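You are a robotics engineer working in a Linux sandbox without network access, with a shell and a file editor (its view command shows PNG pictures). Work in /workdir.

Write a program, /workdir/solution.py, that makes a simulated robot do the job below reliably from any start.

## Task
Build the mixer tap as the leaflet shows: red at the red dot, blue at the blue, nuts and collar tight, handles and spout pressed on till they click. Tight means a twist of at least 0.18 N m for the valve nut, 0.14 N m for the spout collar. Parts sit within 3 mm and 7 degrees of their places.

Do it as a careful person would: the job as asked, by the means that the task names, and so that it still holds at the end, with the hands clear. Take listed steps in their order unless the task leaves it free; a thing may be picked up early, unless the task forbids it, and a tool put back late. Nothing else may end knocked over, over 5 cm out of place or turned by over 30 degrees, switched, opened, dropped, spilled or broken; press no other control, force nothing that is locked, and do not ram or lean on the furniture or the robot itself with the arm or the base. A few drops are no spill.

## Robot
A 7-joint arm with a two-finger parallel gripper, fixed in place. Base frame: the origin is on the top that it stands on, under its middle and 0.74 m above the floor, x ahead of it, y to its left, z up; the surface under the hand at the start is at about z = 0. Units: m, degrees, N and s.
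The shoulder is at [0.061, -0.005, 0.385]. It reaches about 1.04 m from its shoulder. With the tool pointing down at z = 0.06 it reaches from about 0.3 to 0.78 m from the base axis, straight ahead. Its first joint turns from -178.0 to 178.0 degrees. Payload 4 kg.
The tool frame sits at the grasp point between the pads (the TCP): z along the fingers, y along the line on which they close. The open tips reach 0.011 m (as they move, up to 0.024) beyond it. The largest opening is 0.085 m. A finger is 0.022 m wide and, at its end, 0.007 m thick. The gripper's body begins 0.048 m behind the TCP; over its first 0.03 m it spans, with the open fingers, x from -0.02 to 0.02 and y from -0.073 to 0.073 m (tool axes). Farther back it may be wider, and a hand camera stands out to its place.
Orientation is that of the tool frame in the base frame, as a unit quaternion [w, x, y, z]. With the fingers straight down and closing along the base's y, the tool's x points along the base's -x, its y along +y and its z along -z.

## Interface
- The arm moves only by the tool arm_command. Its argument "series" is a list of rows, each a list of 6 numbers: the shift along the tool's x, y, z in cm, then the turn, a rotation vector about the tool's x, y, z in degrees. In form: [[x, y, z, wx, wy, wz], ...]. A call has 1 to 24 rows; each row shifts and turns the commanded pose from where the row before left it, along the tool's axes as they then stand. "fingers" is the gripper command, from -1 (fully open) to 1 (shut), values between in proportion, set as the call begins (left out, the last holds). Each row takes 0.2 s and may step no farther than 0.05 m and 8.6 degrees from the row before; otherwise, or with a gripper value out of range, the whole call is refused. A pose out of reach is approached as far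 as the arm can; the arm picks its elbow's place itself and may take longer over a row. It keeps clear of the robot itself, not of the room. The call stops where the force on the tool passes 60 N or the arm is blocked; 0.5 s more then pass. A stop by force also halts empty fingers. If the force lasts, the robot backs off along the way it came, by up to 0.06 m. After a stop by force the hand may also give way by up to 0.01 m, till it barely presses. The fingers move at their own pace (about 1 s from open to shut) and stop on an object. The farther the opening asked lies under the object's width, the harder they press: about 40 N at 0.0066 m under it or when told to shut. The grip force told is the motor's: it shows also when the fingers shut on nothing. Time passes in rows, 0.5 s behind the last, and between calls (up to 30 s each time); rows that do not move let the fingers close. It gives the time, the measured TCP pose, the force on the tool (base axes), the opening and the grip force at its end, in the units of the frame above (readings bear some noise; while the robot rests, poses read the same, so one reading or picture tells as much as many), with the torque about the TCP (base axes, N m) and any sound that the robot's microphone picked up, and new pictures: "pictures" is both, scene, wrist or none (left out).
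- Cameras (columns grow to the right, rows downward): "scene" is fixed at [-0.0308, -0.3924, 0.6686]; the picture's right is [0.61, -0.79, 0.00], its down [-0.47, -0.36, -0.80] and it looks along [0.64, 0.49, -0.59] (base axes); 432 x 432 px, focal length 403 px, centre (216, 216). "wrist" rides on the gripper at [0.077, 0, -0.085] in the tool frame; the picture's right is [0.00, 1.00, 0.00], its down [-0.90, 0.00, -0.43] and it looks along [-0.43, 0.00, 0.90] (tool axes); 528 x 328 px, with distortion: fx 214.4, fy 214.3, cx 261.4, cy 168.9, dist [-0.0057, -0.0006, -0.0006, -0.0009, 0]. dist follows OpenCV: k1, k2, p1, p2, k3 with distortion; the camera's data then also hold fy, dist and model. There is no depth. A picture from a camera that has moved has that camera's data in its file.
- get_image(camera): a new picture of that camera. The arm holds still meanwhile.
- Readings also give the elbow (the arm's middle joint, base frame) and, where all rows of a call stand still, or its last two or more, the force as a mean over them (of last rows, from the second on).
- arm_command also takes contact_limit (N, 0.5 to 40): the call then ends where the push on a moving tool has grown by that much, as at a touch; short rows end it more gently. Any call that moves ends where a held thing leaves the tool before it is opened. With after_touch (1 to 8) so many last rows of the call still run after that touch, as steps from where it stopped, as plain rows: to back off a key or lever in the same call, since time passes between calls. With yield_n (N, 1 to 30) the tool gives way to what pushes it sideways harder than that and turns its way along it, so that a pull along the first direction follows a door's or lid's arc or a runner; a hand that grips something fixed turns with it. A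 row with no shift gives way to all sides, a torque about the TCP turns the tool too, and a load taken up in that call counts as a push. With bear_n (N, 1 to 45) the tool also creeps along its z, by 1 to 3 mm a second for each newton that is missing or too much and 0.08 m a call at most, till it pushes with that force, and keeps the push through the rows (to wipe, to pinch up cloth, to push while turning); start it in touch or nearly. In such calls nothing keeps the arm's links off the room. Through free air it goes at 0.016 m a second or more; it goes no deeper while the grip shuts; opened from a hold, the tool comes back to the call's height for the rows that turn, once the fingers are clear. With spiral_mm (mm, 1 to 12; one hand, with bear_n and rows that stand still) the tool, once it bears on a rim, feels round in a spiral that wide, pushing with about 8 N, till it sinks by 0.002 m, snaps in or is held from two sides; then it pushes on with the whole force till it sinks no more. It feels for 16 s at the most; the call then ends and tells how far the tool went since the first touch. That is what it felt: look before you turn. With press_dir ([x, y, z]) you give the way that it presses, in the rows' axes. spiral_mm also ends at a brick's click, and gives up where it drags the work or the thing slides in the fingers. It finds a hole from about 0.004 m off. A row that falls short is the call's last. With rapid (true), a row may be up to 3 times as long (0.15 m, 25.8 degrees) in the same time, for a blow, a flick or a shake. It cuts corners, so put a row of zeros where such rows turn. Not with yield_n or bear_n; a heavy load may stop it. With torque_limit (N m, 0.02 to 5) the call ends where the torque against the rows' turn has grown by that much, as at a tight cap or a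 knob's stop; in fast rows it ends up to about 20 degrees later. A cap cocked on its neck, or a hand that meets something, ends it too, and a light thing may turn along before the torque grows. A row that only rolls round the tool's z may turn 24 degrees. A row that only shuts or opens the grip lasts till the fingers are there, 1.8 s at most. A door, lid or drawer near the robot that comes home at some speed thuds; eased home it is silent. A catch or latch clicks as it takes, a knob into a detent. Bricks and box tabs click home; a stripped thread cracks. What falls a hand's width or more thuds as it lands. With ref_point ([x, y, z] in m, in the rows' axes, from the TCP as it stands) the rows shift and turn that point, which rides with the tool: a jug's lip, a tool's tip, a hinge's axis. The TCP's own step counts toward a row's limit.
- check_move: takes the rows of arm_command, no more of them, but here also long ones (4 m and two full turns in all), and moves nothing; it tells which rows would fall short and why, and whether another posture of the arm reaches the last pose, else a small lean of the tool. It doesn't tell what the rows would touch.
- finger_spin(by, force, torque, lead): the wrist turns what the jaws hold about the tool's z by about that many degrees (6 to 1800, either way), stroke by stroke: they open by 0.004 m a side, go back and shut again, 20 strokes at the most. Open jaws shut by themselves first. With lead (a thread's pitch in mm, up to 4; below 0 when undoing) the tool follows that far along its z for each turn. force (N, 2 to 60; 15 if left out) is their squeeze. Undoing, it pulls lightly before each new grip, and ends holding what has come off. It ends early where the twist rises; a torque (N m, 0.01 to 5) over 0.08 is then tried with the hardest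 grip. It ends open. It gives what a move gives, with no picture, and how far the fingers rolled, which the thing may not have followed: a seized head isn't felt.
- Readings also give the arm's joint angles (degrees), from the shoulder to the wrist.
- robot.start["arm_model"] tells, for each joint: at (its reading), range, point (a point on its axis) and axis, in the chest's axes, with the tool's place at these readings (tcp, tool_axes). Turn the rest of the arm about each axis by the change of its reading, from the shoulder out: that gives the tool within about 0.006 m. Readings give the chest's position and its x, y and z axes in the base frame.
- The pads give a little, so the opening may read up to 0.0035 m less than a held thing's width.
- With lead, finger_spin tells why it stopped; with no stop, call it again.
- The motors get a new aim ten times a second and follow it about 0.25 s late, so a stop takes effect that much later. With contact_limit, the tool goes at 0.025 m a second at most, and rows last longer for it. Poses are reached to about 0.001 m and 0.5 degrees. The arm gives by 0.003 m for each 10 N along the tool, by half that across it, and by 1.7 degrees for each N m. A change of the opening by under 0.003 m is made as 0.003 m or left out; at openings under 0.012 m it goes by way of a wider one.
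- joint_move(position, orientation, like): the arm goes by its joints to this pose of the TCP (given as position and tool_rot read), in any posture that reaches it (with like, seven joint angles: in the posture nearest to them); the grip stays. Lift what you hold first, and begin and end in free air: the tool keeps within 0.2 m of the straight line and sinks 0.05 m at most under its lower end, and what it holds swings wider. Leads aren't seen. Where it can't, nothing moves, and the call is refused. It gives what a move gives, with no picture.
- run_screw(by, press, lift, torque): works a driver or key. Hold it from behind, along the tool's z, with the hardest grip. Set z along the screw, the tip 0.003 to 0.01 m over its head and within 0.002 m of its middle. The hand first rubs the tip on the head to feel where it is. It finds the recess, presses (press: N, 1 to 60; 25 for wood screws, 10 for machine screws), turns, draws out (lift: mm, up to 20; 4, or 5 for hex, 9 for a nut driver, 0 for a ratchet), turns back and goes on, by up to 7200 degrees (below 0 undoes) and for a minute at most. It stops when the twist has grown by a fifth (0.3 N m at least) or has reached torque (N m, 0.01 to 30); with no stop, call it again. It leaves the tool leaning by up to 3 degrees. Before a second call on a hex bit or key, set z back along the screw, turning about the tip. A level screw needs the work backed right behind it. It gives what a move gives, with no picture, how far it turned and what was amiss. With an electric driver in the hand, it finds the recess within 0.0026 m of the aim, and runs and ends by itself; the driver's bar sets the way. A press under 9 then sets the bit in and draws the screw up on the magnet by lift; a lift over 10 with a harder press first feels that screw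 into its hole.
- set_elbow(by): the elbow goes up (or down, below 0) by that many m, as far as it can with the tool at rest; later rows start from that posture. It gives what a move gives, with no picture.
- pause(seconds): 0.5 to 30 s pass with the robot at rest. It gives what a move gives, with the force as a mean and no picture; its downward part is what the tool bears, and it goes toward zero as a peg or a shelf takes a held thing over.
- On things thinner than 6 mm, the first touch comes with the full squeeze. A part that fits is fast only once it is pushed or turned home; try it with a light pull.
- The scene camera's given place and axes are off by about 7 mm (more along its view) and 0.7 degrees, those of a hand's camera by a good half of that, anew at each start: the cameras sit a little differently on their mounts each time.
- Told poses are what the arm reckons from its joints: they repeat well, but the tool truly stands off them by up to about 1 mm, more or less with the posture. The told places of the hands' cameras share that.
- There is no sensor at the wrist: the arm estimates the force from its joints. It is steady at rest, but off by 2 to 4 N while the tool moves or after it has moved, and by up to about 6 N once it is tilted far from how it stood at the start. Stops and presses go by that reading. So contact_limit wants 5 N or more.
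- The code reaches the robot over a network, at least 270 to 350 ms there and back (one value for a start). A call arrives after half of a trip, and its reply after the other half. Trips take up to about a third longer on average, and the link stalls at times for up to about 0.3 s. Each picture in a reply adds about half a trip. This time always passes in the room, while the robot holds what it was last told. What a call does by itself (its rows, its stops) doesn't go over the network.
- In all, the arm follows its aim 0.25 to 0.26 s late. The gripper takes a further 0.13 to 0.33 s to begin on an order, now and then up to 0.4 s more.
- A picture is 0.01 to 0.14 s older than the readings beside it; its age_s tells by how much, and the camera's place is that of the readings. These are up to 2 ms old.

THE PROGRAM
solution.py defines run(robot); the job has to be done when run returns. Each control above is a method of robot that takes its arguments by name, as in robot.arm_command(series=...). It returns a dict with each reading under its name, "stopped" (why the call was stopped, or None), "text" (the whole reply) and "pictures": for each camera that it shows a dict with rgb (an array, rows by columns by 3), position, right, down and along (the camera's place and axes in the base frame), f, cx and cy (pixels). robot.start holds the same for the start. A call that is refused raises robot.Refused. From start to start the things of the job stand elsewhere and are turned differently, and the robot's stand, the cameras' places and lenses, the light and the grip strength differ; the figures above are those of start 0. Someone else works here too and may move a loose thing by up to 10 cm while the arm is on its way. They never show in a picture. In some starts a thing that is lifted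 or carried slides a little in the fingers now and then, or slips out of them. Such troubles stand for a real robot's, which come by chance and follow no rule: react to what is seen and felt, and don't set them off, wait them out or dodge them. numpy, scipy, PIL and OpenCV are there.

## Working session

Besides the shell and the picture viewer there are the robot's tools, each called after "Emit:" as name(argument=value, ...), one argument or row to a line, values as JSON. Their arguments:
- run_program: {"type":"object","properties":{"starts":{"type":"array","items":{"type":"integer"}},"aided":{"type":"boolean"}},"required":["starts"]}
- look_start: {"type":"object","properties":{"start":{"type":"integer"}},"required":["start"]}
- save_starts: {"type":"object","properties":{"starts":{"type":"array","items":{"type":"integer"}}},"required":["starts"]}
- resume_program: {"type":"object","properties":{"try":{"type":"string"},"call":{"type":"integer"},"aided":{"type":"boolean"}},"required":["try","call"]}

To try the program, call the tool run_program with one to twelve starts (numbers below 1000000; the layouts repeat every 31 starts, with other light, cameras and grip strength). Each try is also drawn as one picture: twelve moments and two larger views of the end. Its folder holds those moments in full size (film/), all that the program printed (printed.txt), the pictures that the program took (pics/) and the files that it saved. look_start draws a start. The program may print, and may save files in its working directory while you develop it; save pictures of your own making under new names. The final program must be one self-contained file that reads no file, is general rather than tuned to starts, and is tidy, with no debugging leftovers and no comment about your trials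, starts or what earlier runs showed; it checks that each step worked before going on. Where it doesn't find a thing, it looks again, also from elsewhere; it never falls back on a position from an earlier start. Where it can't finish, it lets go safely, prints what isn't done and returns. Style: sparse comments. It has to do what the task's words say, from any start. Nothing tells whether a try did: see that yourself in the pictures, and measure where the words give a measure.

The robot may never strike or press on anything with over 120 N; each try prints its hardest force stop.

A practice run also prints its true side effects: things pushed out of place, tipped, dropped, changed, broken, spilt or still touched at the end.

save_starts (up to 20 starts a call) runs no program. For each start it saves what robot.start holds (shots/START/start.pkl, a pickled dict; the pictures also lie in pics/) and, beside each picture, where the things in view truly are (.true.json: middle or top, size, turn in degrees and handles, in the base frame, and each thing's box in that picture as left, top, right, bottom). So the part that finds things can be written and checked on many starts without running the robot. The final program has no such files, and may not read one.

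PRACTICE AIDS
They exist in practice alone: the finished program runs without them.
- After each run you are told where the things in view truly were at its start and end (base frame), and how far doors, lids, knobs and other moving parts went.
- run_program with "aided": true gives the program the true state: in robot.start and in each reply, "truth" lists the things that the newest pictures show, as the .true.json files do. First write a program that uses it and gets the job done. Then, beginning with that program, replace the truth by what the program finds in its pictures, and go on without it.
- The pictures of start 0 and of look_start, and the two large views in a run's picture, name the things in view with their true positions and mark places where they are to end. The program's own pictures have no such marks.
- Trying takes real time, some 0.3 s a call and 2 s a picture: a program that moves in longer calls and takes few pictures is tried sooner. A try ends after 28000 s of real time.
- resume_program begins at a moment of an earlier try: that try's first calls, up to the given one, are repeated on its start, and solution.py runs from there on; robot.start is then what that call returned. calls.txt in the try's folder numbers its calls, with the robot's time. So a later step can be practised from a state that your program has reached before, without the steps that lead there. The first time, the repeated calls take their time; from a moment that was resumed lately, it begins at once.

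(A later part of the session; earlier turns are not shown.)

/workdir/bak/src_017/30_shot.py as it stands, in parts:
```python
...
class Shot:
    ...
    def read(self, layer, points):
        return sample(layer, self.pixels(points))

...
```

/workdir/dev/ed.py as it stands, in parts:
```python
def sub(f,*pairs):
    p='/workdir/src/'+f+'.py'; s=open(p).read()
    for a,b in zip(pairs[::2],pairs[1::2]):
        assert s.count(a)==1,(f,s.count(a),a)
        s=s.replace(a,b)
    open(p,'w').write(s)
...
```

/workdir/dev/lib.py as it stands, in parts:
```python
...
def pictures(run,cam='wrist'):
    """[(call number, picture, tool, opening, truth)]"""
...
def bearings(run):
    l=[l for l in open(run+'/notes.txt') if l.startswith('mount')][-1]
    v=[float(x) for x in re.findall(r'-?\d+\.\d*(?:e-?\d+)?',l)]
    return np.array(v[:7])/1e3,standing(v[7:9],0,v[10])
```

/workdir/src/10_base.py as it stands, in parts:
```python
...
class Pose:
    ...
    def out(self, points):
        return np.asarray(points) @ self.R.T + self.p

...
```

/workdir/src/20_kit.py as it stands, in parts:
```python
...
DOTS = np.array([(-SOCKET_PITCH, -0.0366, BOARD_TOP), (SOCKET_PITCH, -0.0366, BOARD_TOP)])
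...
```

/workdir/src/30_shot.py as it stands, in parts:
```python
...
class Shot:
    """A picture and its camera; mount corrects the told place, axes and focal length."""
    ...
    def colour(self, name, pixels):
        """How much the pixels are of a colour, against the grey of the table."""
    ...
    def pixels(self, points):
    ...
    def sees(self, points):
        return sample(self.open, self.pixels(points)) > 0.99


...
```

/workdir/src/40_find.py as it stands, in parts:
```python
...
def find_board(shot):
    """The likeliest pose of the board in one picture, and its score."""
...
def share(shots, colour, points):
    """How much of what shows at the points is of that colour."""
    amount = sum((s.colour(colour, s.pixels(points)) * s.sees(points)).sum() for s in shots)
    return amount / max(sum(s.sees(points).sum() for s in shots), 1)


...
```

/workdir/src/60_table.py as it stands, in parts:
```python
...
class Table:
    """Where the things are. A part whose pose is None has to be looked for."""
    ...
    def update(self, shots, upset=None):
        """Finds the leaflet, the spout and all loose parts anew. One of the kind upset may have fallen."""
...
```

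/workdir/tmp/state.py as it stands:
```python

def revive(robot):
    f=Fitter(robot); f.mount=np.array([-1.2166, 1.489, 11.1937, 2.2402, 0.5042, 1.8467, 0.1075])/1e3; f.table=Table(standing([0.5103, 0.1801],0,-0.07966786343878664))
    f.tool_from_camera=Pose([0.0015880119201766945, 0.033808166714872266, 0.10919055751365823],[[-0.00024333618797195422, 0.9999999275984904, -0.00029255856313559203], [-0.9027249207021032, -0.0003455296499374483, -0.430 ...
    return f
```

```bash
cd /workdir && cat src/70_worker.py
```

```text
# ---------------------------------------------------------------- looking, reaching, carrying

OVERVIEW = 0.31
PLAY = 0.014


def leaning(yaw, lean):
    return hanging((0, 0), 0, yaw).R @ turn(EY, lean)


def grips(part):
    """Ways to take a part, as (cost, tool pose); the hand may lean about its closing line."""
    kind, axis = part.kind, part.pose.R[:, 2]
    if abs(axis[2]) > 0.9:
        yaws = part.pose.yaw + np.array(kind.grip_yaws)
        spot = part.pose.out(kind.tips * UP) if part.stands() else kind.middle(part.pose) * (1, 1, 0)
    else:
        yaws = heading(axis) + np.array([0, 180])
        spot = part.pose.out(kind.waist * UP) - 0.008 * UP
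    for lean, yaw in lattice(span(-55, 55, 5), yaws):
        R = leaning(yaw, lean)
        slope, askew = abs(R[2, 0]), angle_between(R[:, 2], -axis)
        height = max(spot[2], 0.0025 + (0.011 - 0.01 * slope) * slope)
        crossing = [-0.01 * R[2, 0], 0, tip_reach(kind.width)]
        yield (1 + askew / 25 if askew > 1 else 0), Pose([*spot[:2], height] - R @ crossing, R)


def way_in(tool, checks, gap, slants):
    """Corners of a way from above to a tool pose that is free for all (hand, points), or None."""
    level = unit(tool.R[:, 0] * (1, 1, 0))
    for slant, rise in lattice(slants, (0.06, 0.025)):
        door = tool.shifted(slant * level + rise * UP)
        corners = [door, tool.shifted(0.012 * UP), tool]
        poses = through(corners[::-1] + [door.shifted(0.2 * UP)], 0.01)
        if all(hand.clearance(poses, points, gap) >= gap for hand, points in checks):
            return corners
    return None


def apart_from(points, place):
    """The points without those of the socket at a place."""
    return points[np.hypot(*(points - place)[:, :2].T) > 0.029]


class Worker:
    """Looks, moves among the things, takes parts up and sets them down."""

    def __init__(self, robot):
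        self.robot, self.arm = robot, Arm(robot)
        self.mount, self.tool_from_camera, self.finger_middle = None, None, 0.0
        self.table, self.held, self.in_hand = None, None, None

    def look(self):
        """A new picture from the hand. Its camera's place also tells the tool's pose most exactly."""
        picture = self.robot.get_image(camera="wrist")["pictures"]["wrist"]
        if self.tool_from_camera:
            self.arm.tool = camera_pose(picture) @ self.tool_from_camera
        return Shot(picture, self.mount, self.arm.tool, self.arm.opening)

    def look_from(self, xy, yaw, height=OVERVIEW):
        goal = polar(hanging(xy, height, yaw))
        goal[0], goal[3] = np.clip(goal[0], 0.27, 0.67), np.clip(goal[3], -155, 155)
        self.travel(from_polar(goal), FULL_OPENING)
        return self.look()

    def spot_board(self):
        """A rough pose of the board, from where the hand is or else from a look round."""
        for azimuth in (None, 0, 45, 90, -45, -90):
            if azimuth is None:
                shots = [self.look()]
            else:
                shots = [self.look_from(standing(SHOULDER, 0, azimuth).out(0.5 * EX), azimuth)]
            shots.append(Shot(self.robot.get_image(camera="scene")["pictures"]["scene"]))
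            pose, score = max(map(find_board, shots), key=lambda found: found[1])
            if score > 0.42:
                return pose.at_height(0)
        raise Trouble("the tap's board is not to be seen")

    def overview(self, board, wide=False):
        stations = np.array([(-0.25, 0), (-0.25, 0.16), (0, 0.16), (0.25, 0.16), (0.25, 0), (0, -0.04)])
        stations, slant = (stations * (1.3, 1.5), 30) if wide else (stations, 90)
        return [self.look_from(board.out([x, side * y, 0]), board.yaw + slant + 90 * (side - 1))
                for side in (-1, 1) for x, y in stations[::-side]]

    def get_bearings(self):
        """Finds the board and the things round it, and calibrates the hand camera on the board."""
        board = self.spot_board()
        shots = self.overview(board)
        self.tool_from_camera = mean_pose([s.told.inverse() @ s.tool for s in shots])
        self.mount, board = calibrate(shots, board, np.zeros(7))
        for i, shot in enumerate(shots):
            shots[i] = Shot(shot.picture, self.mount, shot.tool, shot.opening)
        board = max((board, board.turned(UP, 180)), key=lambda pose: match(shots, BOARD, pose))
        self.table = Table(board)
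        self.table.update(shots)
        shots, outward = best_views(shots, board.p, 4), heading(board.p - SHOULDER)
        for yaw in (outward + 90, outward, outward - 90):
            shots.append(self.look_from(standing(board.p, 0, yaw).out(-0.03 * EX), yaw, 0.21))
        for x in SOCKET_RADII:
            tools = [(0, hanging(board.out(x * EX), 0.12, yaw)) for yaw in range(0, 360, 10)]
            with suppress(Trouble):
                self.travel(self.plan(tools, 0.05, self.table.points(), slants=[0])[-1], 0.05)
                shots.append(self.look())
        self.mount, self.table.board = calibrate(shots, board, self.mount)
        last = shots[-1]
        pads = refine([Shot(last.picture, self.mount)], pad_edges(last.opening), last.tool, last.tool.R.T[1:])
        self.finger_middle = last.tool.into(pads.p)[1]
        note("mount", self.mount * 1e3, self.table.board.p, self.table.board.yaw, self.finger_middle * 1e3)  #DEV
        return shots

    def look_round(self, upset=None, wide=False):
        self.table.update(self.overview(self.table.board, wide), upset)

    def hand(self, opening=None):
        opening = min(self.arm.opening if opening is None else opening, FULL_OPENING)
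        return Hand(opening, self.held and self.held.kind, self.in_hand)

    def route(self, goal, opening=None):
        """Poses up, and poses across and down to goal, no higher than the things on the way call for."""
        start, end = self.arm.polar(), polar(goal)
        hands, points = (self.hand(), self.hand(opening)), self.table.points(self.held) if self.table else STAND_POINTS
        for height in span(min(start[2], end[2], OVERVIEW), OVERVIEW, 0.02):
            over_start, over_end = (np.r_[c[:2], max(c[2], height), c[3:]] for c in (start, end))
            across = through([from_polar(over_start)] + arc(over_start, over_end), 0.016)
            if all(hand.clearance(across, points, 0.016) >= 0.016 for hand in hands):
                break
        step = 0.022 if self.held else 0.048
        rise = arc(start, over_start, step) if height > start[2] else []
        across = [from_polar(over_start)] + arc(over_start, over_end, step)
        sink = across[-1:] + arc(over_end, end, step) if height > end[2] else []
        return rise, across + sink

    def travel(self, goal, opening=None):
        self.arm.aim = self.arm.tool
        rise, rest = self.route(goal, opening)
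        if rise and opening and abs(opening - self.arm.opening) > 0.002:
            self.arm.move(rise)
            rise = []
        self.arm.move(rise + rest, opening)

    def plan(self, options, opening, points, wanted=None, slants=(0, 0.03, -0.03, 0.06, -0.06, 0.1, -0.1)):
        """The way in to the best of the (cost, tool pose) options that is in reach, and free for the
        hand and for the part that it holds or wants."""
        hand, ranked = self.hand(opening), []
        for cost, tool in options:
            cost += strain(tool) + strain(tool.shifted(0.14 * UP)) / 2 + abs(polar(tool)[3]) / 180
            gap = hand.clearance([tool], points, 0.014) if cost < 30 else 0
            if gap > 0.0015:
                ranked.append((cost + 0.016 / gap, gap, tool))
        for cost, gap, tool in sorted(ranked, key=lambda option: option[0])[:100]:
            checks = [(hand, points)]
            if wanted:
                checks.append((Hand(opening, wanted.kind, tool.inverse() @ wanted.pose),
                               points[KDTree(wanted.points()).query(points)[0] > 0.012]))
            corners = way_in(tool, checks, min(0.8 * gap, 0.008), slants)
            self.arm.aim = self.arm.tool
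            if corners and self.arm.reaches(sum(self.route(corners[0]), []) + through(corners)):
                note("plan cost %.1f gap %.1f" % (cost, gap * 1e3), polar(tool), corners[0].p - tool.p)  #DEV
                return corners
        raise Trouble("no free way for the hand")

    def sight(self, part, door):
        """Goes to the start of the way in and corrects the part's pose by a picture from there."""
        kind, table, opening = part.kind, self.table, part.kind.width + PLAY
        if kind is SPOUT and part.stands():
            sides = [door.shifted(0.035 * UP).turned(UP, a) for a in (-90, 90)]
            self.travel(min(sides, key=lambda tool: abs(polar(tool)[3])), opening)
            shots = [self.look()]
            table.block = refine(shots, BLOCK, search(shots, BLOCK, [table.block], level_shifts(0.012, 0.001))[0])
            pose, score = in_block(table.block, part.pose.yaw), match(shots, BLOCK, table.block)
        else:
            self.travel(door, opening)
            turns = span(-20, 20, 10) if kind.period or abs(part.pose.R[2, 2]) < 0.9 else [0]
            pose, score = fit_part([self.look()], kind, [part.pose.turned(UP, a, kind.middle(part.pose)) for a in turns])
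        note("sight", kind.name, pose.p, (pose.p - part.pose.p) * 1e3, round(pose.yaw), round(score, 2), true(kind, pose.p))  #DEV
        if score < 0.3:
            raise Trouble("the %s is not where it was" % kind.name)
        part.pose = pose

    def feels(self, kind):
        """Whether the fingers have stopped on a thing of that width."""
        return -0.5 * kind.squeeze < self.arm.opening - kind.width < 0.008

    def grasp(self, part):
        """Shuts the fingers on a part where it is; gives the corners of the way out."""
        arm, kind, before = self.arm, part.kind, part.pose
        arm.raise_elbow()
        corners = self.plan(grips(part), kind.width + PLAY, self.table.points(part), part)
        self.sight(part, corners[0])
        corners = [part.pose @ before.inverse() @ corner for corner in corners]
        if kind is SPOUT:
            self.travel(corners[0])
        try:
            arm.aim = arm.tool
            arm.move(through([arm.aim] + corners), contact_limit=8)
            arm.settle(corners[-1], 0.001)
            arm.grip(kind.width - kind.squeeze)
            if not self.feels(kind):
                raise Trouble("the fingers did not get the " + kind.name)
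        except Trouble:
            arm.grip(kind.width + PLAY)
            arm.move(through([arm.aim] + [corner for corner in corners[::-1] if corner.p[2] > arm.aim.p[2]]))
            raise
        self.look()
        self.held, self.in_hand = part, arm.tool.inverse() @ part.pose
        self.in_hand.p[1] += self.finger_middle - kind.middle(self.in_hand)[1]
        note("in hand", self.in_hand.p * 1e3, arm.opening)  #DEV
        return corners[-2::-1]

    def take(self, part):
        way_out = self.grasp(part)
        self.arm.move(through([self.arm.aim] + way_out, 0.006 if part.kind is SPOUT else 0.016))

    def held_pose(self):
        return self.arm.tool @ self.in_hand

    def let_go(self):
        part = self.held
        part.pose, self.held = self.held_pose(), None
        self.arm.grip(part.kind.width + PLAY)

    def holds_true(self):
        """Whether a new picture shows the held part sitting in the fingers as it was taken."""
        shots, shape = [self.look()], self.held.kind.shape
        here, best = (search(shots, shape, [self.held_pose()], np.outer(span(-reach, reach, 0.0003), self.arm.tool.R[:, 0]))[1]
                      for reach in (0.0018, 0.009))
        fit = refine(shots, shape, self.held_pose(), self.arm.tool.R.T[:2])  #DEV
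        note("hold", (fit.p - self.held_pose().p) @ self.arm.tool.R * 1e3, "%.2f best %.2f at 0" % (here, best), self.arm.opening, self.held_pose().p, true(self.held.kind, self.held_pose().p))  #DEV
        return here > 0.6 * best

    def free_spots(self, count=10):
        """Places near the board with room for the hand, the best first."""
        points = self.table.points(self.held)
        spots = self.table.board.out(lattice(span(-0.24, 0.24, 0.02), span(-0.2, 0.1, 0.02), [0]))
        room = np.array([np.hypot(*(points - spot)[:, :2].T).min() for spot in spots])
        off_reach = np.abs(np.hypot(*(spots - SHOULDER)[:, :2].T) - 0.55)
        cost = 0.1 * (off_reach + np.linalg.norm(spots - self.table.board.p, axis=1)) - np.minimum(room, 0.07)
        return spots[np.argsort(cost)][:4 * count:4]

    def layings(self):
        """Ways to put the held part on the table, as (cost, tool pose): standing if the hand can lean
        that far, else on its side with its top towards the robot, for the next grip to stand it up."""
        kind, axis = self.held.kind, self.in_hand.R[:, 2]
        askew, spots = heading((-axis[2], -axis[0])), self.free_spots()
        for tilt, side, yaw in lattice([0, 10, kind.falls[0][0]], [-1, 1], span(0, 345, 15)):
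            lean = wrap(side * tilt - askew)
            if abs(lean) < 60 and (tilt or side > 0):
                R = leaning(yaw, lean) @ self.in_hand.R
                for spot in spots:
                    cost = tilt / 5 if tilt <= 10 else 8 + angle_between(R[:, 2] * (1, 1, 0), -spot) / 45
                    yield cost, kind.resting(spot, R).shifted(0.003 * UP) @ self.in_hand.inverse()

    def set_down(self):
        """Puts the held part on a free spot, from where it can be taken better."""
        arm, part = self.arm, self.held
        corners = self.plan(self.layings(), part.kind.width + PLAY, self.table.points(part))
        self.travel(corners[0])
        arm.move(through(corners[:2], 0.022))
        arm.feel(-0.018 * UP)
        self.let_go()
        R = turn(UP, part.pose.yaw) if part.pose.tilt < 30 else part.pose.R
        part.pose = part.kind.resting(part.kind.middle(part.pose), R)
        arm.move(through([arm.aim] + corners[-2::-1]))

    def make_room(self, place):
        """Swings the spout round in its block if its arch hangs over a place where the hand has to work."""
        arm, table, spout = self.arm, self.table, self.table.spout
        if spout.fitted or not spout.stands():
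            return

        def room(angle, places):
            arch = spout.pose.turned(UP, angle).out(np.outer(span(0.03, 0.092, 0.01), EX))
            return min(0.085, np.linalg.norm((arch[:, None] - places)[..., :2], axis=2).min())
        if room(0, [place]) > 0.072:
            return
        others = [part.pose.p for part in table.parts if part.pose and part is not spout]
        others += [table.board.out(x * EX) for x in SOCKET_RADII]
        tool = min((tool for cost, tool in grips(spout) if not cost), key=lambda tool: abs(polar(tool)[3]))
        hand = Hand(SPOUT.width + PLAY, SPOUT, tool.inverse() @ spout.pose)
        points, angles = apart_from(table.points(spout), spout.pose.p), [0]
        for side in (-1, 1):
            angles += takewhile(lambda a: abs(polar(tool)[3] + a) < 140
                                and hand.clearance([tool.turned(UP, a)], points, 0.012) >= 0.012, side * span(10, 120, 10))
        angle = max(angles, key=lambda a: 2 * room(a, [place]) + room(a, others) - 1e-5 * abs(a))
        if room(angle, [place]) > room(0, [place]) + 0.012:
            note("SAY swing", angle, "%.3f %.3f %.3f" % (room(0, [place]), room(angle, [place]), room(angle, others)))  #DEV
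            self.grasp(spout)
            arm.move(arm.rolled(angle, 6, 0 * UP))
            self.let_go()
            spout.pose = in_block(table.block, spout.pose.yaw)
            arm.move(line(arm.aim, arm.aim.shifted(0.08 * UP), 0.02))
```

```bash
cd /workdir && cat src/80_job.py
```

```text
# ---------------------------------------------------------------- the job

PITCH = 0.0015


@dataclass
class Step:
    """A part goes onto the socket at x. Heights of its foot: above entry it is clear of the tap, under
    inside it has found its way in, at rest it is let go, and at home it ends."""
    kind: Kind
    x: float
    entry: float
    inside: float
    rest: float
    home: float
    twist: float = 0.0
    click: bool = False


def leaflet_steps(red_x):
    sides = {"red": red_x, "blue": -red_x}
    return ([Step(SEAL, x, 0.072, 0.0675, 0.0655, 0.04) for x in sides.values()]
            + [Step(CARTRIDGES[colour], x, 0.072, 0.06, 0.054, 0.054) for colour, x in sides.items()]
            + [Step(NUT, x, 0.108, 0.0702, 0.068, 0.064, twist=0.3) for x in sides.values()]
            + [Step(BUSH, 0, 0.072, 0.065, 0.061, 0.047), Step(COLLAR, 0, 0.075, 0.0704, 0.068, 0.064, twist=0.26)]
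            + [Step(SHROUD, x, 0.108, 0.066, 0.06, 0.06) for x in sides.values()]
            + [Step(HANDLES[colour], x, 0.108, 0.098, 0.091, 0.09, click=True) for colour, x in sides.items()]
            + [Step(SPOUT, 0, 0.078, 0.06, 0.047, 0.047, click=True)])


def likeliest_opening(touches):
    """Where an opening lies, from the places at which a part has landed on its bevelled rim."""
    spots, touches = level_shifts(0.008, 0.0002), np.array(touches)
    off = np.linalg.norm((spots[:, None] - touches)[..., :2], axis=2)
    level = touches[:, 2] - np.minimum(off, 0.0027)
    uneven = np.log1p(((level - np.median(level, axis=1, keepdims=True)) / 0.0005) ** 2).sum(1)
    tried = 3 * np.exp(-(off / 0.001) ** 2).sum(1)
    far = 2 * np.log1p(((spots[:, :2] / (0.0013, 0.0008)) ** 2).sum(1))
    return spots[np.argmin(uneven + tried + far)]


class Fitter(Worker):
    """Carries out the leaflet's steps."""

    def read_steps(self):
        for _ in range(3):
            with suppress(Trouble):
                shots = self.get_bearings()
                left, right = (share(shots, "red", dot) - share(shots, "blue", dot) for dot in self.table.board.out(DOTS))
                return leaflet_steps(-SOCKET_PITCH if left > right else SOCKET_PITCH)
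        raise Trouble("the tap's board was not found")

    def seat(self, step, height):
        return self.table.board @ standing((step.x, 0), height, -90)

    def points_round(self, step):
        return apart_from(self.table.points(self.held), self.seat(step, 0).p)

    def choose(self, kind):
        for wide in (True, False, None):
            found = [part for part in self.table.parts if part.kind is kind and part.pose and not part.fitted]
            if found:
                return min(found, key=lambda part: np.linalg.norm(part.pose.p - self.table.board.p))
            if wide is not None:
                self.look_round(kind, wide)
        raise Trouble("no %s is to be seen" % kind.name)

    def bring(self, step):
        """Ends with the part held over its socket; one that is held askew is put down and taken anew."""
        kind = step.kind
        for _ in range(6):
            part = self.choose(kind)
            if kind is not SPOUT:
                self.make_room(self.seat(step, 0).p)
                self.make_room(part.pose.p)
            self.take(part)
            if kind is SPOUT or part.stands() and self.in_hand.tilt > 168:
                tools = [(0, self.seat(step, step.rest).turned(UP, a) @ self.in_hand.inverse())
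                         for a in np.arange(0, 360, kind.period or 10)]
                tool = self.plan(tools, kind.width + PLAY, self.points_round(step), slants=[0])[-1]
                tool = tool.shifted((step.entry + 0.008 - step.rest) * UP)
                self.travel(tool)
                self.arm.settle(tool, 0.001)
                if self.holds_true() or kind is SPOUT:
                    return
            self.set_down()
        raise Trouble("the %s keeps sliding in the fingers" % kind.name)

    def lower(self, step):
        """Lowers the held part to its rest; where it lands on a rim, it is lifted and tried a little aside."""
        arm, socket = self.arm, standing(self.seat(step, 0).p, 0, self.arm.tool.yaw)
        drops_in = step.rest - step.home > 0.01
        over, touches = arm.aim.shifted(-0.003 * UP), []
        for _ in range(16):
            target = socket.out(likeliest_opening(touches)) if touches else socket.p
            over = over.shifted((target - self.held_pose().p) * (1, 1, 0))
            arm.move([arm.aim.at_height(over.p[2] + 0.005), over.shifted(0.005 * UP), over])
            touched = arm.feel((step.rest - (0 if drops_in else 0.006) - self.held_pose().p[2]) * UP)
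            touches.append(socket.into(self.held_pose().p))
            note("lowered", round((touches[-1][2] - step.rest) * 1e3, 1), touches[-1][:2] * 1e3, "aimed", socket.into(target)[:2] * 1e3, touched)  #DEV
            if touches[-1][2] < step.inside:
                if (touched or drops_in) and self.feels(step.kind):
                    return
                break
            over = over.at_height(arm.tool.p[2] + 0.003)
        raise Trouble("the %s does not find its seat" % step.kind.name)

    def free_rolls(self, step, tool, hand):
        """The widest range of rolls through which the hand can turn at a socket."""
        rolls, points = span(-100, 100, 5), self.points_round(step)
        for gap in (0.012, 0.008, 0.005, 0.002):
            free = [hand.clearance([tool.turned(UP, roll)], points, gap) >= gap for roll in rolls]
            runs = [rolls[run] for run in ndimage.find_objects(ndimage.label(free)[0])]
            widest = max(runs, key=len, default=[])
            if len(widest) > 9:
                return widest[0], widest[-1]
        raise Trouble("no room to turn the " + step.kind.name)

    def strokes(self, step, sense, turns):
        """Grips a nut anew for each stroke. Gives the roll at which the stroke has to end, and the
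        twist that is read with open fingers."""
        arm, kind, axis = self.arm, step.kind, self.seat(step, 0).p
        opening, idle = kind.width + 0.011, []
        tool = hanging(axis, step.rest + 0.001 + tip_reach(kind.width), heading(axis - SHOULDER))
        first, last = self.free_rolls(step, tool, Hand(opening))[::sense]
        start = tool.turned(UP, first)
        while turns > 0:
            if arm.opening < opening - 0.003:
                arm.grip(opening)
            idle.append(arm.twist())
            if not min(first, last) - 4 < arm.polar()[3] < max(first, last) + 4:
                self.travel(start)
            arm.aim = arm.tool
            back = arm.rolled(first - arm.polar()[3], 22, start.p - arm.aim.p)
            arm.move(back + line(back[-1], start))
            arm.settle(start, 0.0008)
            idle.append(arm.twist())
            arm.grip(0)
            if not self.feels(kind):
                raise Trouble("the %s is not on its thread" % kind.name)
            yield last, np.mean(idle)
            turns -= max(abs(first - arm.polar()[3]), 30) / 360

    def screw(self, step):
        """Runs a nut down stroke by stroke until it holds the twist."""
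        arm = self.arm
        for last, idle in self.strokes(step, -1, 6):
            angle = last + 18 - arm.polar()[3]
            stop = arm.send(arm.rolled(angle, 12, PITCH * angle / 360 * UP), torque_limit=0.28)
            note("stroke", round(last + 18 - angle - arm.polar()[3]), bool(stop), arm.twist())  #DEV
            if (stop or arm.twist() - idle > 0.15) and self.tighten(step.twist, idle, last):
                arm.grip(step.kind.width + 0.011)
                return
        raise Trouble("the %s does not come tight" % step.kind.name)

    def tighten(self, wanted, idle, last_roll):
        """Turns on in small steps and reads the twist at rest, where the reading is steady."""
        arm, twists = self.arm, []
        while arm.polar()[3] > last_roll + 2:
            arm.move(arm.rolled(-3, 3, 0 * UP))
            twists.append(arm.twist() - idle)
            if len(twists) >= 4 and not 0.07 < np.mean(twists[-4:]) < wanted:
                break
        note("twists", np.round(twists, 2), "idle %.2f" % idle)  #DEV
        return len(twists) >= 4 and np.mean(twists[-4:]) >= wanted

    def unscrew(self, step):
        """Turns a nut back until a light pull lifts it."""
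        arm = self.arm
        for last, _ in self.strokes(step, 1, 5):
            angle = last - arm.polar()[3]
            arm.move(arm.rolled(angle, 12, PITCH * angle / 360 * UP))
            if not arm.feel(0.006 * UP, 8):
                return
        raise Trouble("the %s does not come off" % step.kind.name)

    def press(self, kind, clicks):
        """Pushes harder and harder until one more click has been heard."""
        for force in (15, 25, 35, 45, 45):
            self.arm.bear(force)
            if self.arm.clicks > clicks:
                note("click at", force)  #DEV
                return
        raise Trouble("the %s did not click" % kind.name)

    def press_cap(self, step, clicks):
        arm = self.arm
        tool = hanging(self.seat(step, 0).p, step.inside + step.kind.height + tip_reach(0) + 0.002, arm.tool.yaw)
        arm.move(line(arm.aim, tool))
        arm.grip(0)
        arm.settle(tool, 0.0006)
        arm.feel(-0.015 * UP)
        self.press(step.kind, clicks)

    def shows_home(self, step, shots):
        if step.kind is SEAL:
            mouth = self.seat(step, RIM)
            _, clear = search(shots, Shape([(r, 0) for r in SOCKET_RADII[step.x]]), [mouth], level_shifts(0.001, 0.0005))
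            note("seal check %.2f %.2f" % (clear, share(shots, "black", mouth.p + level_shifts(0.005, 0.001))), true(SEAL, mouth.p))  #DEV
            return clear > 0.6 and share(shots, "black", mouth.p + level_shifts(0.005, 0.001)) > 0.58
        shape = NECK if step.kind is SPOUT else step.kind.shape
        pose, _ = search(shots, shape, [self.seat(step, step.home)], np.outer(span(-0.002, 0.012, 0.0005), UP))
        pose = refine(shots, shape, pose, (UP,), (UP,) if step.kind.period else ())
        note("check", step.kind.name, "dz %.1f" % (1e3 * (pose.p[2] - step.home)), "%.2f/%.1f" % (match(shots, shape, pose), pose.gap(self.seat(step, 0))[1]), true(step.kind, pose.p))  #DEV
        return pose.p[2] < step.home + 0.003 and pose.gap(self.seat(step, 0))[1] < 6 and match(shots, shape, pose) > 0.2

    def check(self, step):
        """Looks at the fitted part, and again from other sides if that leaves a doubt."""
        arm, shots = self.arm, []
        above = max(step.entry, step.home + step.kind.height) + 0.04
        arm.move(line(arm.aim, arm.aim.at_height(above), 0.022))
        side = -np.sign(arm.polar()[3]) or 1
        for tool in [hanging(arm.aim.p, above + 0.01, arm.aim.yaw + side * a) for a in (0, 90, 45)]:
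            if shots:
                if self.hand().clearance([tool], self.table.points(), 0.01) < 0.01:
                    continue
                self.travel(tool)
            shots.append(self.look())
            if (step.kind is not SPOUT or len(shots) > 1) and self.shows_home(step, shots):
                return
        raise Trouble("the %s does not sit right" % step.kind.name)

    def take_back(self, step, part, tool):
        """Takes a part that does not sit right off the tap again, if it is there."""
        arm, kind = self.arm, step.kind
        self.travel(tool.shifted(0.04 * UP), kind.width + PLAY)
        arm.feel(-0.038 * UP, 8)
        arm.grip(kind.width - kind.squeeze)
        if self.feels(kind):
            if step.twist:
                self.unscrew(step)
            if arm.feel(0.03 * UP, 40):
                raise Trouble("the %s does not come off" % kind.name)
            self.held = part
        part.fitted, part.pose = False, None

    def fit(self, step):
        self.bring(step)
        part, clicks = self.held, self.arm.clicks
        self.lower(step)
        tool = self.arm.tool
        if step.kind is SPOUT:
            self.press(SPOUT, clicks)
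        self.let_go()
        part.fitted, part.pose = True, self.seat(step, step.home)
        try:
            if step.twist:
                self.screw(step)
            elif step.click and step.kind is not SPOUT:
                self.press_cap(step, clicks)
            self.check(step)
        except Trouble:
            note("TROUBLE after release", sys.exc_info()[1])  #DEV
            self.take_back(step, part, tool)
            raise

    def empty_hand(self):
        arm = self.arm
        arm.aim = arm.tool
        arm.send([arm.aim] * 4)
        if self.held and self.feels(self.held.kind):
            self.set_down()
        self.held = None

    def complete(self, step, tries=6):
        """Fits a part; whenever something goes wrong, it frees the hand, looks round and begins anew."""
        fitted = sum(part.fitted for part in self.table.parts)
        for tries_left in reversed(range(tries)):
            try:
                self.fit(step)
                return
            except Trouble as trouble:
                note("TROUBLE", trouble); self.look(); self.robot.get_image(camera="scene")  #DEV
                if not tries_left or fitted != sum(part.fitted for part in self.table.parts):
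                    raise
                print("Trying the %s again: %s." % (step.kind.name, trouble))
            self.empty_hand()
            self.look_round(step.kind)

    def withdraw(self):
        """Lets go of what is held, where it is borne, and takes the hand up out of the way."""
        arm = self.arm
        with suppress(Trouble):
            self.empty_hand()
        with suppress(Trouble):
            if self.held:
                arm.feel(-0.25 * UP)
            if arm.reading["grasp_force"] > 2:
                arm.grip(arm.opening + PLAY)
            arm.move(line(arm.aim, arm.aim.at_height(max(arm.aim.p[2], OVERVIEW))))


def run(robot):
    fitter, steps = Fitter(robot), leaflet_steps(SOCKET_PITCH)
    try:
        steps = fitter.read_steps()
        while steps:
            note("STEP", steps[0].kind.name, steps[0].x)  #DEV
            fitter.complete(steps[0])
            steps.pop(0)
        print("The tap is built.")
    except (Trouble, robot.Refused) as trouble:
        print("Stopped: %s. Not done: %s." % (trouble, ", ".join(step.kind.name for step in steps)))
    fitter.withdraw()
```

```bash
cd /workdir && python dev/build.py && python -c "import ast;ast.parse(open('solution.py').read())" && cat dev/devlog.py && cat dev/s.py && cat dev/build.py && cat dev/ed.py && cat dev/lib.py && ls runs | tail -20
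```

```text
1542 lines

# ---- development logging
import sys, pickle as _pickle, time as _time, traceback as _tb
np.set_printoptions(precision=4, suppress=True, linewidth=200)
def note(*a):
    with open('notes.txt', 'a') as f: print(*a, file=f)
class _Log:
    def __init__(s, robot):
        s._r = robot; s.start = robot.start; s.Refused = robot.Refused; s.n = 0
        s._dump('start', {}, robot.start)
    def _dump(s, name, kw, d):
        rec = {k: v for k, v in d.items() if k != 'pictures'}
        rec['pictures'] = {c: dict(p, rgb=cv2.imencode('.png', np.asarray(p['rgb']))[1]) for c, p in (d.get('pictures') or {}).items()}
        with open('log.pkl', 'ab') as f: _pickle.dump((s.n, name, kw, rec), f)
        if d.get('pictures') and d.get('truth') is not None: _Log.truth = d['truth']
    def __getattr__(s, name):
        def call(**kw):
            s.n += 1
            try: d = getattr(s._r, name)(**kw)
            except s.Refused as e:
                note('#%d' % s.n, name, 'REFUSED', e); raise
            s._dump(name, kw, d)
            skip = ('t:', 'position', 'tool_rot', 'force:', 'ft_torque', 'width', 'grasp_force', 'joint angles', 'elbow', 'chest', 'truth', 'joints allow', 'mean force')
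            k2 = {k: (len(v) if k == 'series' else round(v, 3) if isinstance(v, float) else v) for k, v in kw.items()}
            extra = ' | '.join(l for l in d['text'].split('\n') if not l.startswith(skip))[:330] if name != 'get_image' else ''
            vals = ' '.join(str(d[k]) for k in ('t', 'position', 'force', 'width', 'grasp_force') if k in d)
            if 'joint angles' in d: vals += ' tz %s j%s' % (d['ft_torque'][2], [round(j) for j in d['joint angles']])
            note('  #%d' % s.n, name[:5], ' '.join('%s=%s' % (k[:7], v) for k, v in k2.items()), vals.replace(', ', ','), extra)
            return d
        return call
_Log.truth = None
def true(kind, p):
    c = [t for t in _Log.truth or [] if all(w in t['name'] for w in kind.name.split()) and (kind is not SPOUT or 'swan' in t['name'])]
    if not c: return ''
    t = min(c, key=lambda t: np.hypot(*(t['centre'][:2] - p[:2])))
    return 'TRUE %s yaw %s tilt %s z %s' % (t['centre'][:2], t['yaw'], t['tilt'], t['foot_top_z'])
_run = run
def run(robot):
    t = _time.process_time()
    try: _run(_Log(robot))
    except BaseException:
        note(_tb.format_exc()); raise
    finally: note('cpu', round(_time.process_time() - t))
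"""s.py RUN...: one line for each step."""
import sys,re
for run in sys.argv[1:]:
    out='== '+run
    for l in open(f'/workdir/runs/{run}/notes.txt'):
        w=l.split()
        if l.startswith('STEP'): out+='\n'+' '.join(w[1:-1])[:8]+':'
        elif l.startswith('plan') and float(w[2])>3: out+=f' plan{w[2]}/{w[4]}'
        elif l.startswith('in hand'): out+=' T'
        elif l.startswith('hold'):
            m=re.search(r'\] (\S+) best (\S+) at (\S+)',l)
            if float(m[1])<0.9*float(m[2]): out+=f' hold({m[1]},{m[2]}@{m[3]})'
        elif l.startswith('lowered'): out+=' L'+w[1]
        elif l.startswith('stroke'): out+='s'
        elif l.startswith('twists'): last=re.sub(r'\s+',' ',l[7:l.index(']')+1]); out+='t'
        elif l.startswith('click'): out+=' click'+w[2]
        elif l.startswith('seal check'): out+=' chk '+' '.join(w[2:4])
        elif l.startswith('check'):
            if out[-1]=='t': out+=last
            out+=' chk '+' '.join(re.search(r'dz (\S+) (\S+)',l).groups())
        elif l.startswith(('TROUBLE','Traceback','cpu','SAY')): out+=' <'+l.strip()[:90].replace('TROUBLE ','')+'>'
        elif 'heard' in l and 'snap' not in l: out+=' '+w[0]+l[l.index('heard'):].strip()[:30]
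        elif 'REFUSED' in l: out+=' '+l.strip()[:80]
    print(out)
"""build.py [final | extra files...]: lines ending in '#DEV' are left out of the final build."""
import glob,sys
s=''.join(open(f).read() for f in sorted(glob.glob('/workdir/src/*.py')))
if sys.argv[1:]==['final']:
    s=''.join(l for l in s.splitlines(True) if not l.rstrip().endswith('#DEV')).rstrip()+'\n'
else:
    for f in sys.argv[1:]: s+='\n'+open(f).read()
    s+=open('/workdir/dev/devlog.py').read()
compile(s,'solution.py','exec')
open('/workdir/solution.py','w').write(s); print(len(s.splitlines()),'lines')
def sub(f,*pairs):
    p='/workdir/src/'+f+'.py'; s=open(p).read()
    for a,b in zip(pairs[::2],pairs[1::2]):
        assert s.count(a)==1,(f,s.count(a),a)
        s=s.replace(a,b)
    open(p,'w').write(s)
def put(f,start,text):
    """Replaces the def/class that begins with start."""
    p='/workdir/src/'+f+'.py'; L=open(p).read().splitlines(True)
    i=[k for k,l in enumerate(L) if l.lstrip().startswith(start)]; assert len(i)==1,(f,start,i); i=i[0]
    ind=len(L[i])-len(L[i].lstrip()); j=i+1
    while j<len(L) and (not L[j].strip() or len(L[j])-len(L[j].lstrip())>ind): j+=1
    if text:
        while not L[j-1].strip(): j-=1
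    open(p,'w').write(''.join(L[:i])+text.lstrip('\n')+''.join(L[j:]))
import glob,sys,pickle,json,time
for _f in sorted(glob.glob('/workdir/src/*.py')): exec(compile(open(_f).read(),_f,'exec'))
np.set_printoptions(precision=4,suppress=True,linewidth=200)
def save(n,im): cv2.imwrite('/workdir/tmp/'+n+'.png',np.ascontiguousarray(im[...,::-1]) if im.ndim==3 else im)
def grid(ims,n):
    ims=list(ims)
    while len(ims)%n: ims.append(ims[0]*0)
    return np.vstack([np.hstack(ims[i:i+n]) for i in range(0,len(ims),n)])
def toolpose(p,q): return Pose(p,Rotation.from_quat([q[1],q[2],q[3],q[0]]).as_matrix())
def draw(shot,items,centre=None,half=40,k=4,text=''):
    im=shot.picture['rgb']
    if centre is None: o=np.zeros(2);size=(int(im.shape[1]*k),int(im.shape[0]*k))
    else: o=np.rint(shot.pixels(centre))-half;size=(int(2*half*k),)*2
    out=cv2.warpAffine(im,np.array([[k,0,-o[0]*k],[0,k,-o[1]*k]],float),size,flags=cv2.INTER_CUBIC)
    for shape,pose in items:
        P,T=shape.outline(pose.into(shot.eye.p),max(1.5,5/k)*shot.pixel_size(pose.p)); P=pose.out(P)
        for (u,v),s in zip((shot.pixels(P)-o)*k,shot.sees(P)):
            if s: cv2.circle(out,(int(round(u*4)),int(round(v*4))),2,(0,255,0),-1,cv2.LINE_AA,2)
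    cv2.putText(out,text,(2,12),0,0.42,(255,255,0))
    return out
def note(*a): print(*a)
def records(run):
    out=[]
    with open(run+'/log.pkl','rb') as f:
        while True:
            try: out.append(pickle.load(f))
            except EOFError: return out
def pictures(run,cam='wrist'):
    """[(call number, picture, tool, opening, truth)]"""
    out=[]
    for n,name,kw,d in records(run):
        if 'position' in d and name!='check_move': tool,w=toolpose(d['position'],d['tool_rot']),d['width']
        if cam in d['pictures']:
            p=d['pictures'][cam]
            if 'rgb' in p: im=cv2.imdecode(p['rgb'],1)
            else:
                f=[f for f in glob.glob(f'{run}/pics/*_{cam}.json') if np.allclose(json.load(open(f))['position'],p['position'],atol=1e-4)]
                if not f: continue
                im=np.ascontiguousarray(cv2.imread(f[0][:-4]+'png')[...,::-1])
            out.append((n,dict(p,rgb=im),tool,w,d.get('truth')))
    return out
import re
def bearings(run):
    l=[l for l in open(run+'/notes.txt') if l.startswith('mount')][-1]
    v=[float(x) for x in re.findall(r'-?\d+\.\d*(?:e-?\d+)?',l)]
    return np.array(v[:7])/1e3,standing(v[7:9],0,v[10])
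014_start1
015_start0
015_start2
015_start4
015_start5
015_start7
015_start9
016_start5
017_start10
017_start11
017_start12
017_start13
017_start18
017_start3
017_start30
017_start4
017_start5
017_start6
017_start7
017_start9
```

```bash
cd /workdir && cat dev/mock.py; cat dev/state.py; grep -n "shot.read\|shot.colour\[" src/*.py
```

```text
"""Dry run of the planning on the known layouts, with an ideal arm and no pictures."""
exec(open('/workdir/dev/lib.py').read())
ALL=pickle.load(open('/workdir/tmp/all.pkl','rb')); BOARDS=pickle.load(open('/workdir/tmp/boards2.pkl','rb'))
LOG=[]
def note(*a):
    s=' '.join(map(str,a))
    if s.startswith('plan') and float(s.split()[2])>4: LOG.append('plan%s/%s'%(s.split()[2],s.split()[4]))
    if s.startswith(('SAY','TROUBLE')): LOG.append('<'+s+'>')
def true(*a): return ''
def table_of(n):
    p,yaw=BOARDS[n]; t=Table(standing(p,0,round(yaw/45)*45)); used=set()
    for th in ALL[n]:
        c=th['centre']
        if th['name']=='leaflet': t.leaflet=standing(c,0,th['yaw'])@standing((0,-0.0975))
        elif th['name']=='swan spout': t.spout.pose=standing(c,BLOCK_PLATE,th['yaw']-90)@standing((-0.047,0)); t.block=standing(t.spout.pose.p,0,th['yaw'])
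        elif th['name']!='spout block':
            for part in t.parts:
                if not part.pose and part.kind is not SPOUT and all(w in th['name'] for w in part.kind.name.split()): part.pose=standing(c,0,th['yaw']); break
    if not t.leaflet: t.leaflet=t.board@standing((0,0.22))
    return t
class MockArm(Arm):
    def __init__(s,f):
        s.f=f; s.tool=s.aim=hanging((0.52,-0.15),0.37,0); s.opening=0.085; s.joints=np.zeros(7); s.clicks=0; s.reading={'grasp_force':0}; s.worst=0.02; s.rows_=0; s.top=0
    def send(s,poses,opening=None,**o):
        f=s.f
        if opening is not None: s.opening=max(opening,f.width) if f.near() else opening
        tgt=f.held or f.target
        pts=f.table.points(tgt)
        for p in through([s.aim]+poses,0.012,6):
            q=pts
            for ax in [f.table.board.out(x*EX) for x in SOCKET_RADII]+[f.table.block.p]:
                if np.hypot(*(p.p-ax)[:2])<0.012 or (f.held and np.hypot(*((p@f.in_hand).p-ax)[:2])<0.005): q=apart_from(q,ax)
            g=f.hand().clearance([p],q,0.02); 
            if g<s.worst: s.worst=g; s.where=(np.round(f.table.board.into(p.p),3),round(polar(p)[3]),bool(f.held))
            s.joints[6]+=wrap(polar(p)[3]-s.joints[6]); s.top=max(s.top,abs(s.joints[6]))
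            if strain(p)==np.inf and 'FAR' not in LOG: LOG.append('FAR')
        for a,b in zip([s.aim]+poses,poses):
            d,ang=a.gap(b); assert d<0.05 and (ang<8.6 or ang<24 and angle_between(a.R[:,2],b.R[:,2])<1e-3),(d,ang)
        s.rows_+=len(poses); s.tool=s.aim=poses[-1]
    def reaches(s,poses): return all(strain(p)<np.inf for p in poses)
    def twist(s): return 0
    def raise_elbow(s): pass
    def bear(s,*a,**k): s.clicks+=1
    def feel(s,shift,limit=5):
        s.send(line(s.aim,s.aim.shifted(shift+(0.006 if s.f.target.kind not in (SEAL,BUSH) or shift[2]==-0.018 else 0)*UP),0.01)); return True
class Mock(Fitter):
    def __init__(s,table):
        s.table=table; s.held=s.in_hand=s.target=None; s.finger_middle=0; s.arm=MockArm(s); s.width=0
    def near(s): return s.target is not None and s.target.pose is not None and s.arm.tool.p[2]-0.024<s.target.points()[:,2].max()
    def look(s): pass
    def sight(s,part,door):
        s.target=None
        if part.kind is SPOUT and part.stands(): s.travel(min([door.shifted(0.035*UP).turned(UP,a) for a in (-90,90)],key=lambda t:abs(polar(t)[3])),part.kind.width+PLAY)
        else: s.travel(door,part.kind.width+PLAY)
        s.target=part; s.width=part.kind.width; LOG.append('T')
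    def holds_true(s): return True
    def shows_home(s,*a): return True
    def screw(s,step):
        for last,_ in s.strokes(step,-1,0.01):
            r=s.arm.polar()[3]-last
            if r<110: LOG.append('roll%d'%r)
            s.arm.send(s.arm.rolled(-r,12,0*UP))
        s.arm.grip(step.kind.width+0.011)
if __name__=='__main__':
  for n in map(int,sys.argv[1:]):
    f=Mock(table_of(n)); out=''; t0=time.time(); takes=0
    if not f.table.block: print(n,'no spout known'); continue
    for step in leaflet_steps(-SOCKET_PITCH):
        if not any(p.kind is step.kind and p.pose and not p.fitted for p in f.table.parts): continue
        LOG.clear(); f.arm.worst=0.02
        try: f.fit(step)
        except Trouble as e: LOG.append('<<%s>>'%e); f.held=None
        if f.arm.worst<0.004: LOG.append('gap%.1f %s %s %s'%(f.arm.worst*1e3,*f.arm.where))
        takes+=LOG.count('T')-1
        if set(LOG)!={'T'}: out+=' | %s: %s'%(step.kind.name[:6],' '.join(LOG))
    print(n,'+%d'%takes,'j7 %d'%f.arm.top,'%ds'%(time.time()-t0),out,flush=True)
"""state.py RUN: writes tmp/state.py with revive(robot) -> Fitter that knows the mount and board of that run."""
exec(open('/workdir/dev/lib.py').read())
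import re
run='/workdir/runs/'+sys.argv[1]
l=[l for l in open(run+'/notes.txt') if l.startswith('mount')][-1]
v=[float(x) for x in re.findall(r'-?\d+\.\d*(?:e-?\d+)?',l)]
P=pictures(run)[1:13]
t=mean_pose([camera_pose(p).inverse()@tool for n,p,tool,w,tr in P])
open('/workdir/tmp/state.py','w').write(f'''
def revive(robot):
    f=Fitter(robot); f.mount=np.array({v[:7]})/1e3; f.table=Table(standing({v[7:9]},0,{v[10]}))
    f.tool_from_camera=Pose({t.p.tolist()},{t.R.tolist()})
    return f
''')
print(v,t.p)
src/40_find.py:14:    wood = shot.read(shot.colour["wood"] * shot.open, ground)
```

```bash
cd /workdir && python - <<'E'
import sys; sys.path.insert(0,'dev')
from ed import *
sub('40_find','''    wood = shot.read(shot.colour["wood"] * shot.open, ground)
''','''    wood = shot.colour("wood", shot.pixels(ground)) * shot.sees(ground)
''')
E
cat > tmp/t1.py <<'E'
exec(open('/workdir/dev/lib.py').read())
def true(*a): return ''
run='/workdir/runs/'+sys.argv[1]
P=pictures(run); S=pictures(run,'scene')
t=time.time()
print(find_board(Shot(S[0][1]))[1], [ (b and b.p,s) for b,s in [find_board(Shot(P[0][1],None,P[0][2],P[0][3]))]], time.time()-t)
mount,board=bearings(run)
shots=[Shot(p,mount,tool,w) for n,p,tool,w,tr in P if abs(tool.p[2]-0.31)<0.01][:12]
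T=Table(board); T.update(shots); print(time.time()-t)
print([share(shots,'red',d)-share(shots,'blue',d) for d in board.out(DOTS)])
E
python tmp/t1.py 017_start4; python -m pyflakes --version
```

```text
0.6620271821348682 [(array([ 0.4268,  0.242 , -0.0043]), 0.14353909814704666)] 1.1917200088500977
leaflet [0.421  0.4157 0.    ] 0.8311135120379446
block [0.4576 0.3308 0.    ] 0.41212844728603903
spout [0.4561 0.3298 0.006 ] -151.91372927030713 0.35744199389481385
found nut [0.8655 0.2593 0.    ] 0 0 0.86
found nut [0.2145 0.211  0.    ] 0 0 0.82
found seal [0.5656 0.0908 0.    ] 0 0 0.8
found seal [0.1396 0.2363 0.    ] 0 0 0.77
found collar [0.3644 0.2811 0.    ] 0 0 0.63
found bush [0.2911 0.239  0.    ] 0 0 0.58
found red cartridge [0.6232 0.0204 0.    ] 0 0 0.58
found blue handle [0.6199 0.2804 0.    ] -2 0 0.55
found red handle [0.2887 0.3445 0.    ] 76 0 0.55
found shroud [0.7455 0.2459 0.    ] 0 0 0.52
found shroud [ 0.4144 -0.0369  0.    ] 0 0 0.5
found blue cartridge [0.4197 0.1017 0.    ] 0 0 0.49
18.905933141708374
[np.float64(0.7679320176442465), np.float64(-0.7029383977254232)]
python3.13: No module named pyflakes
```

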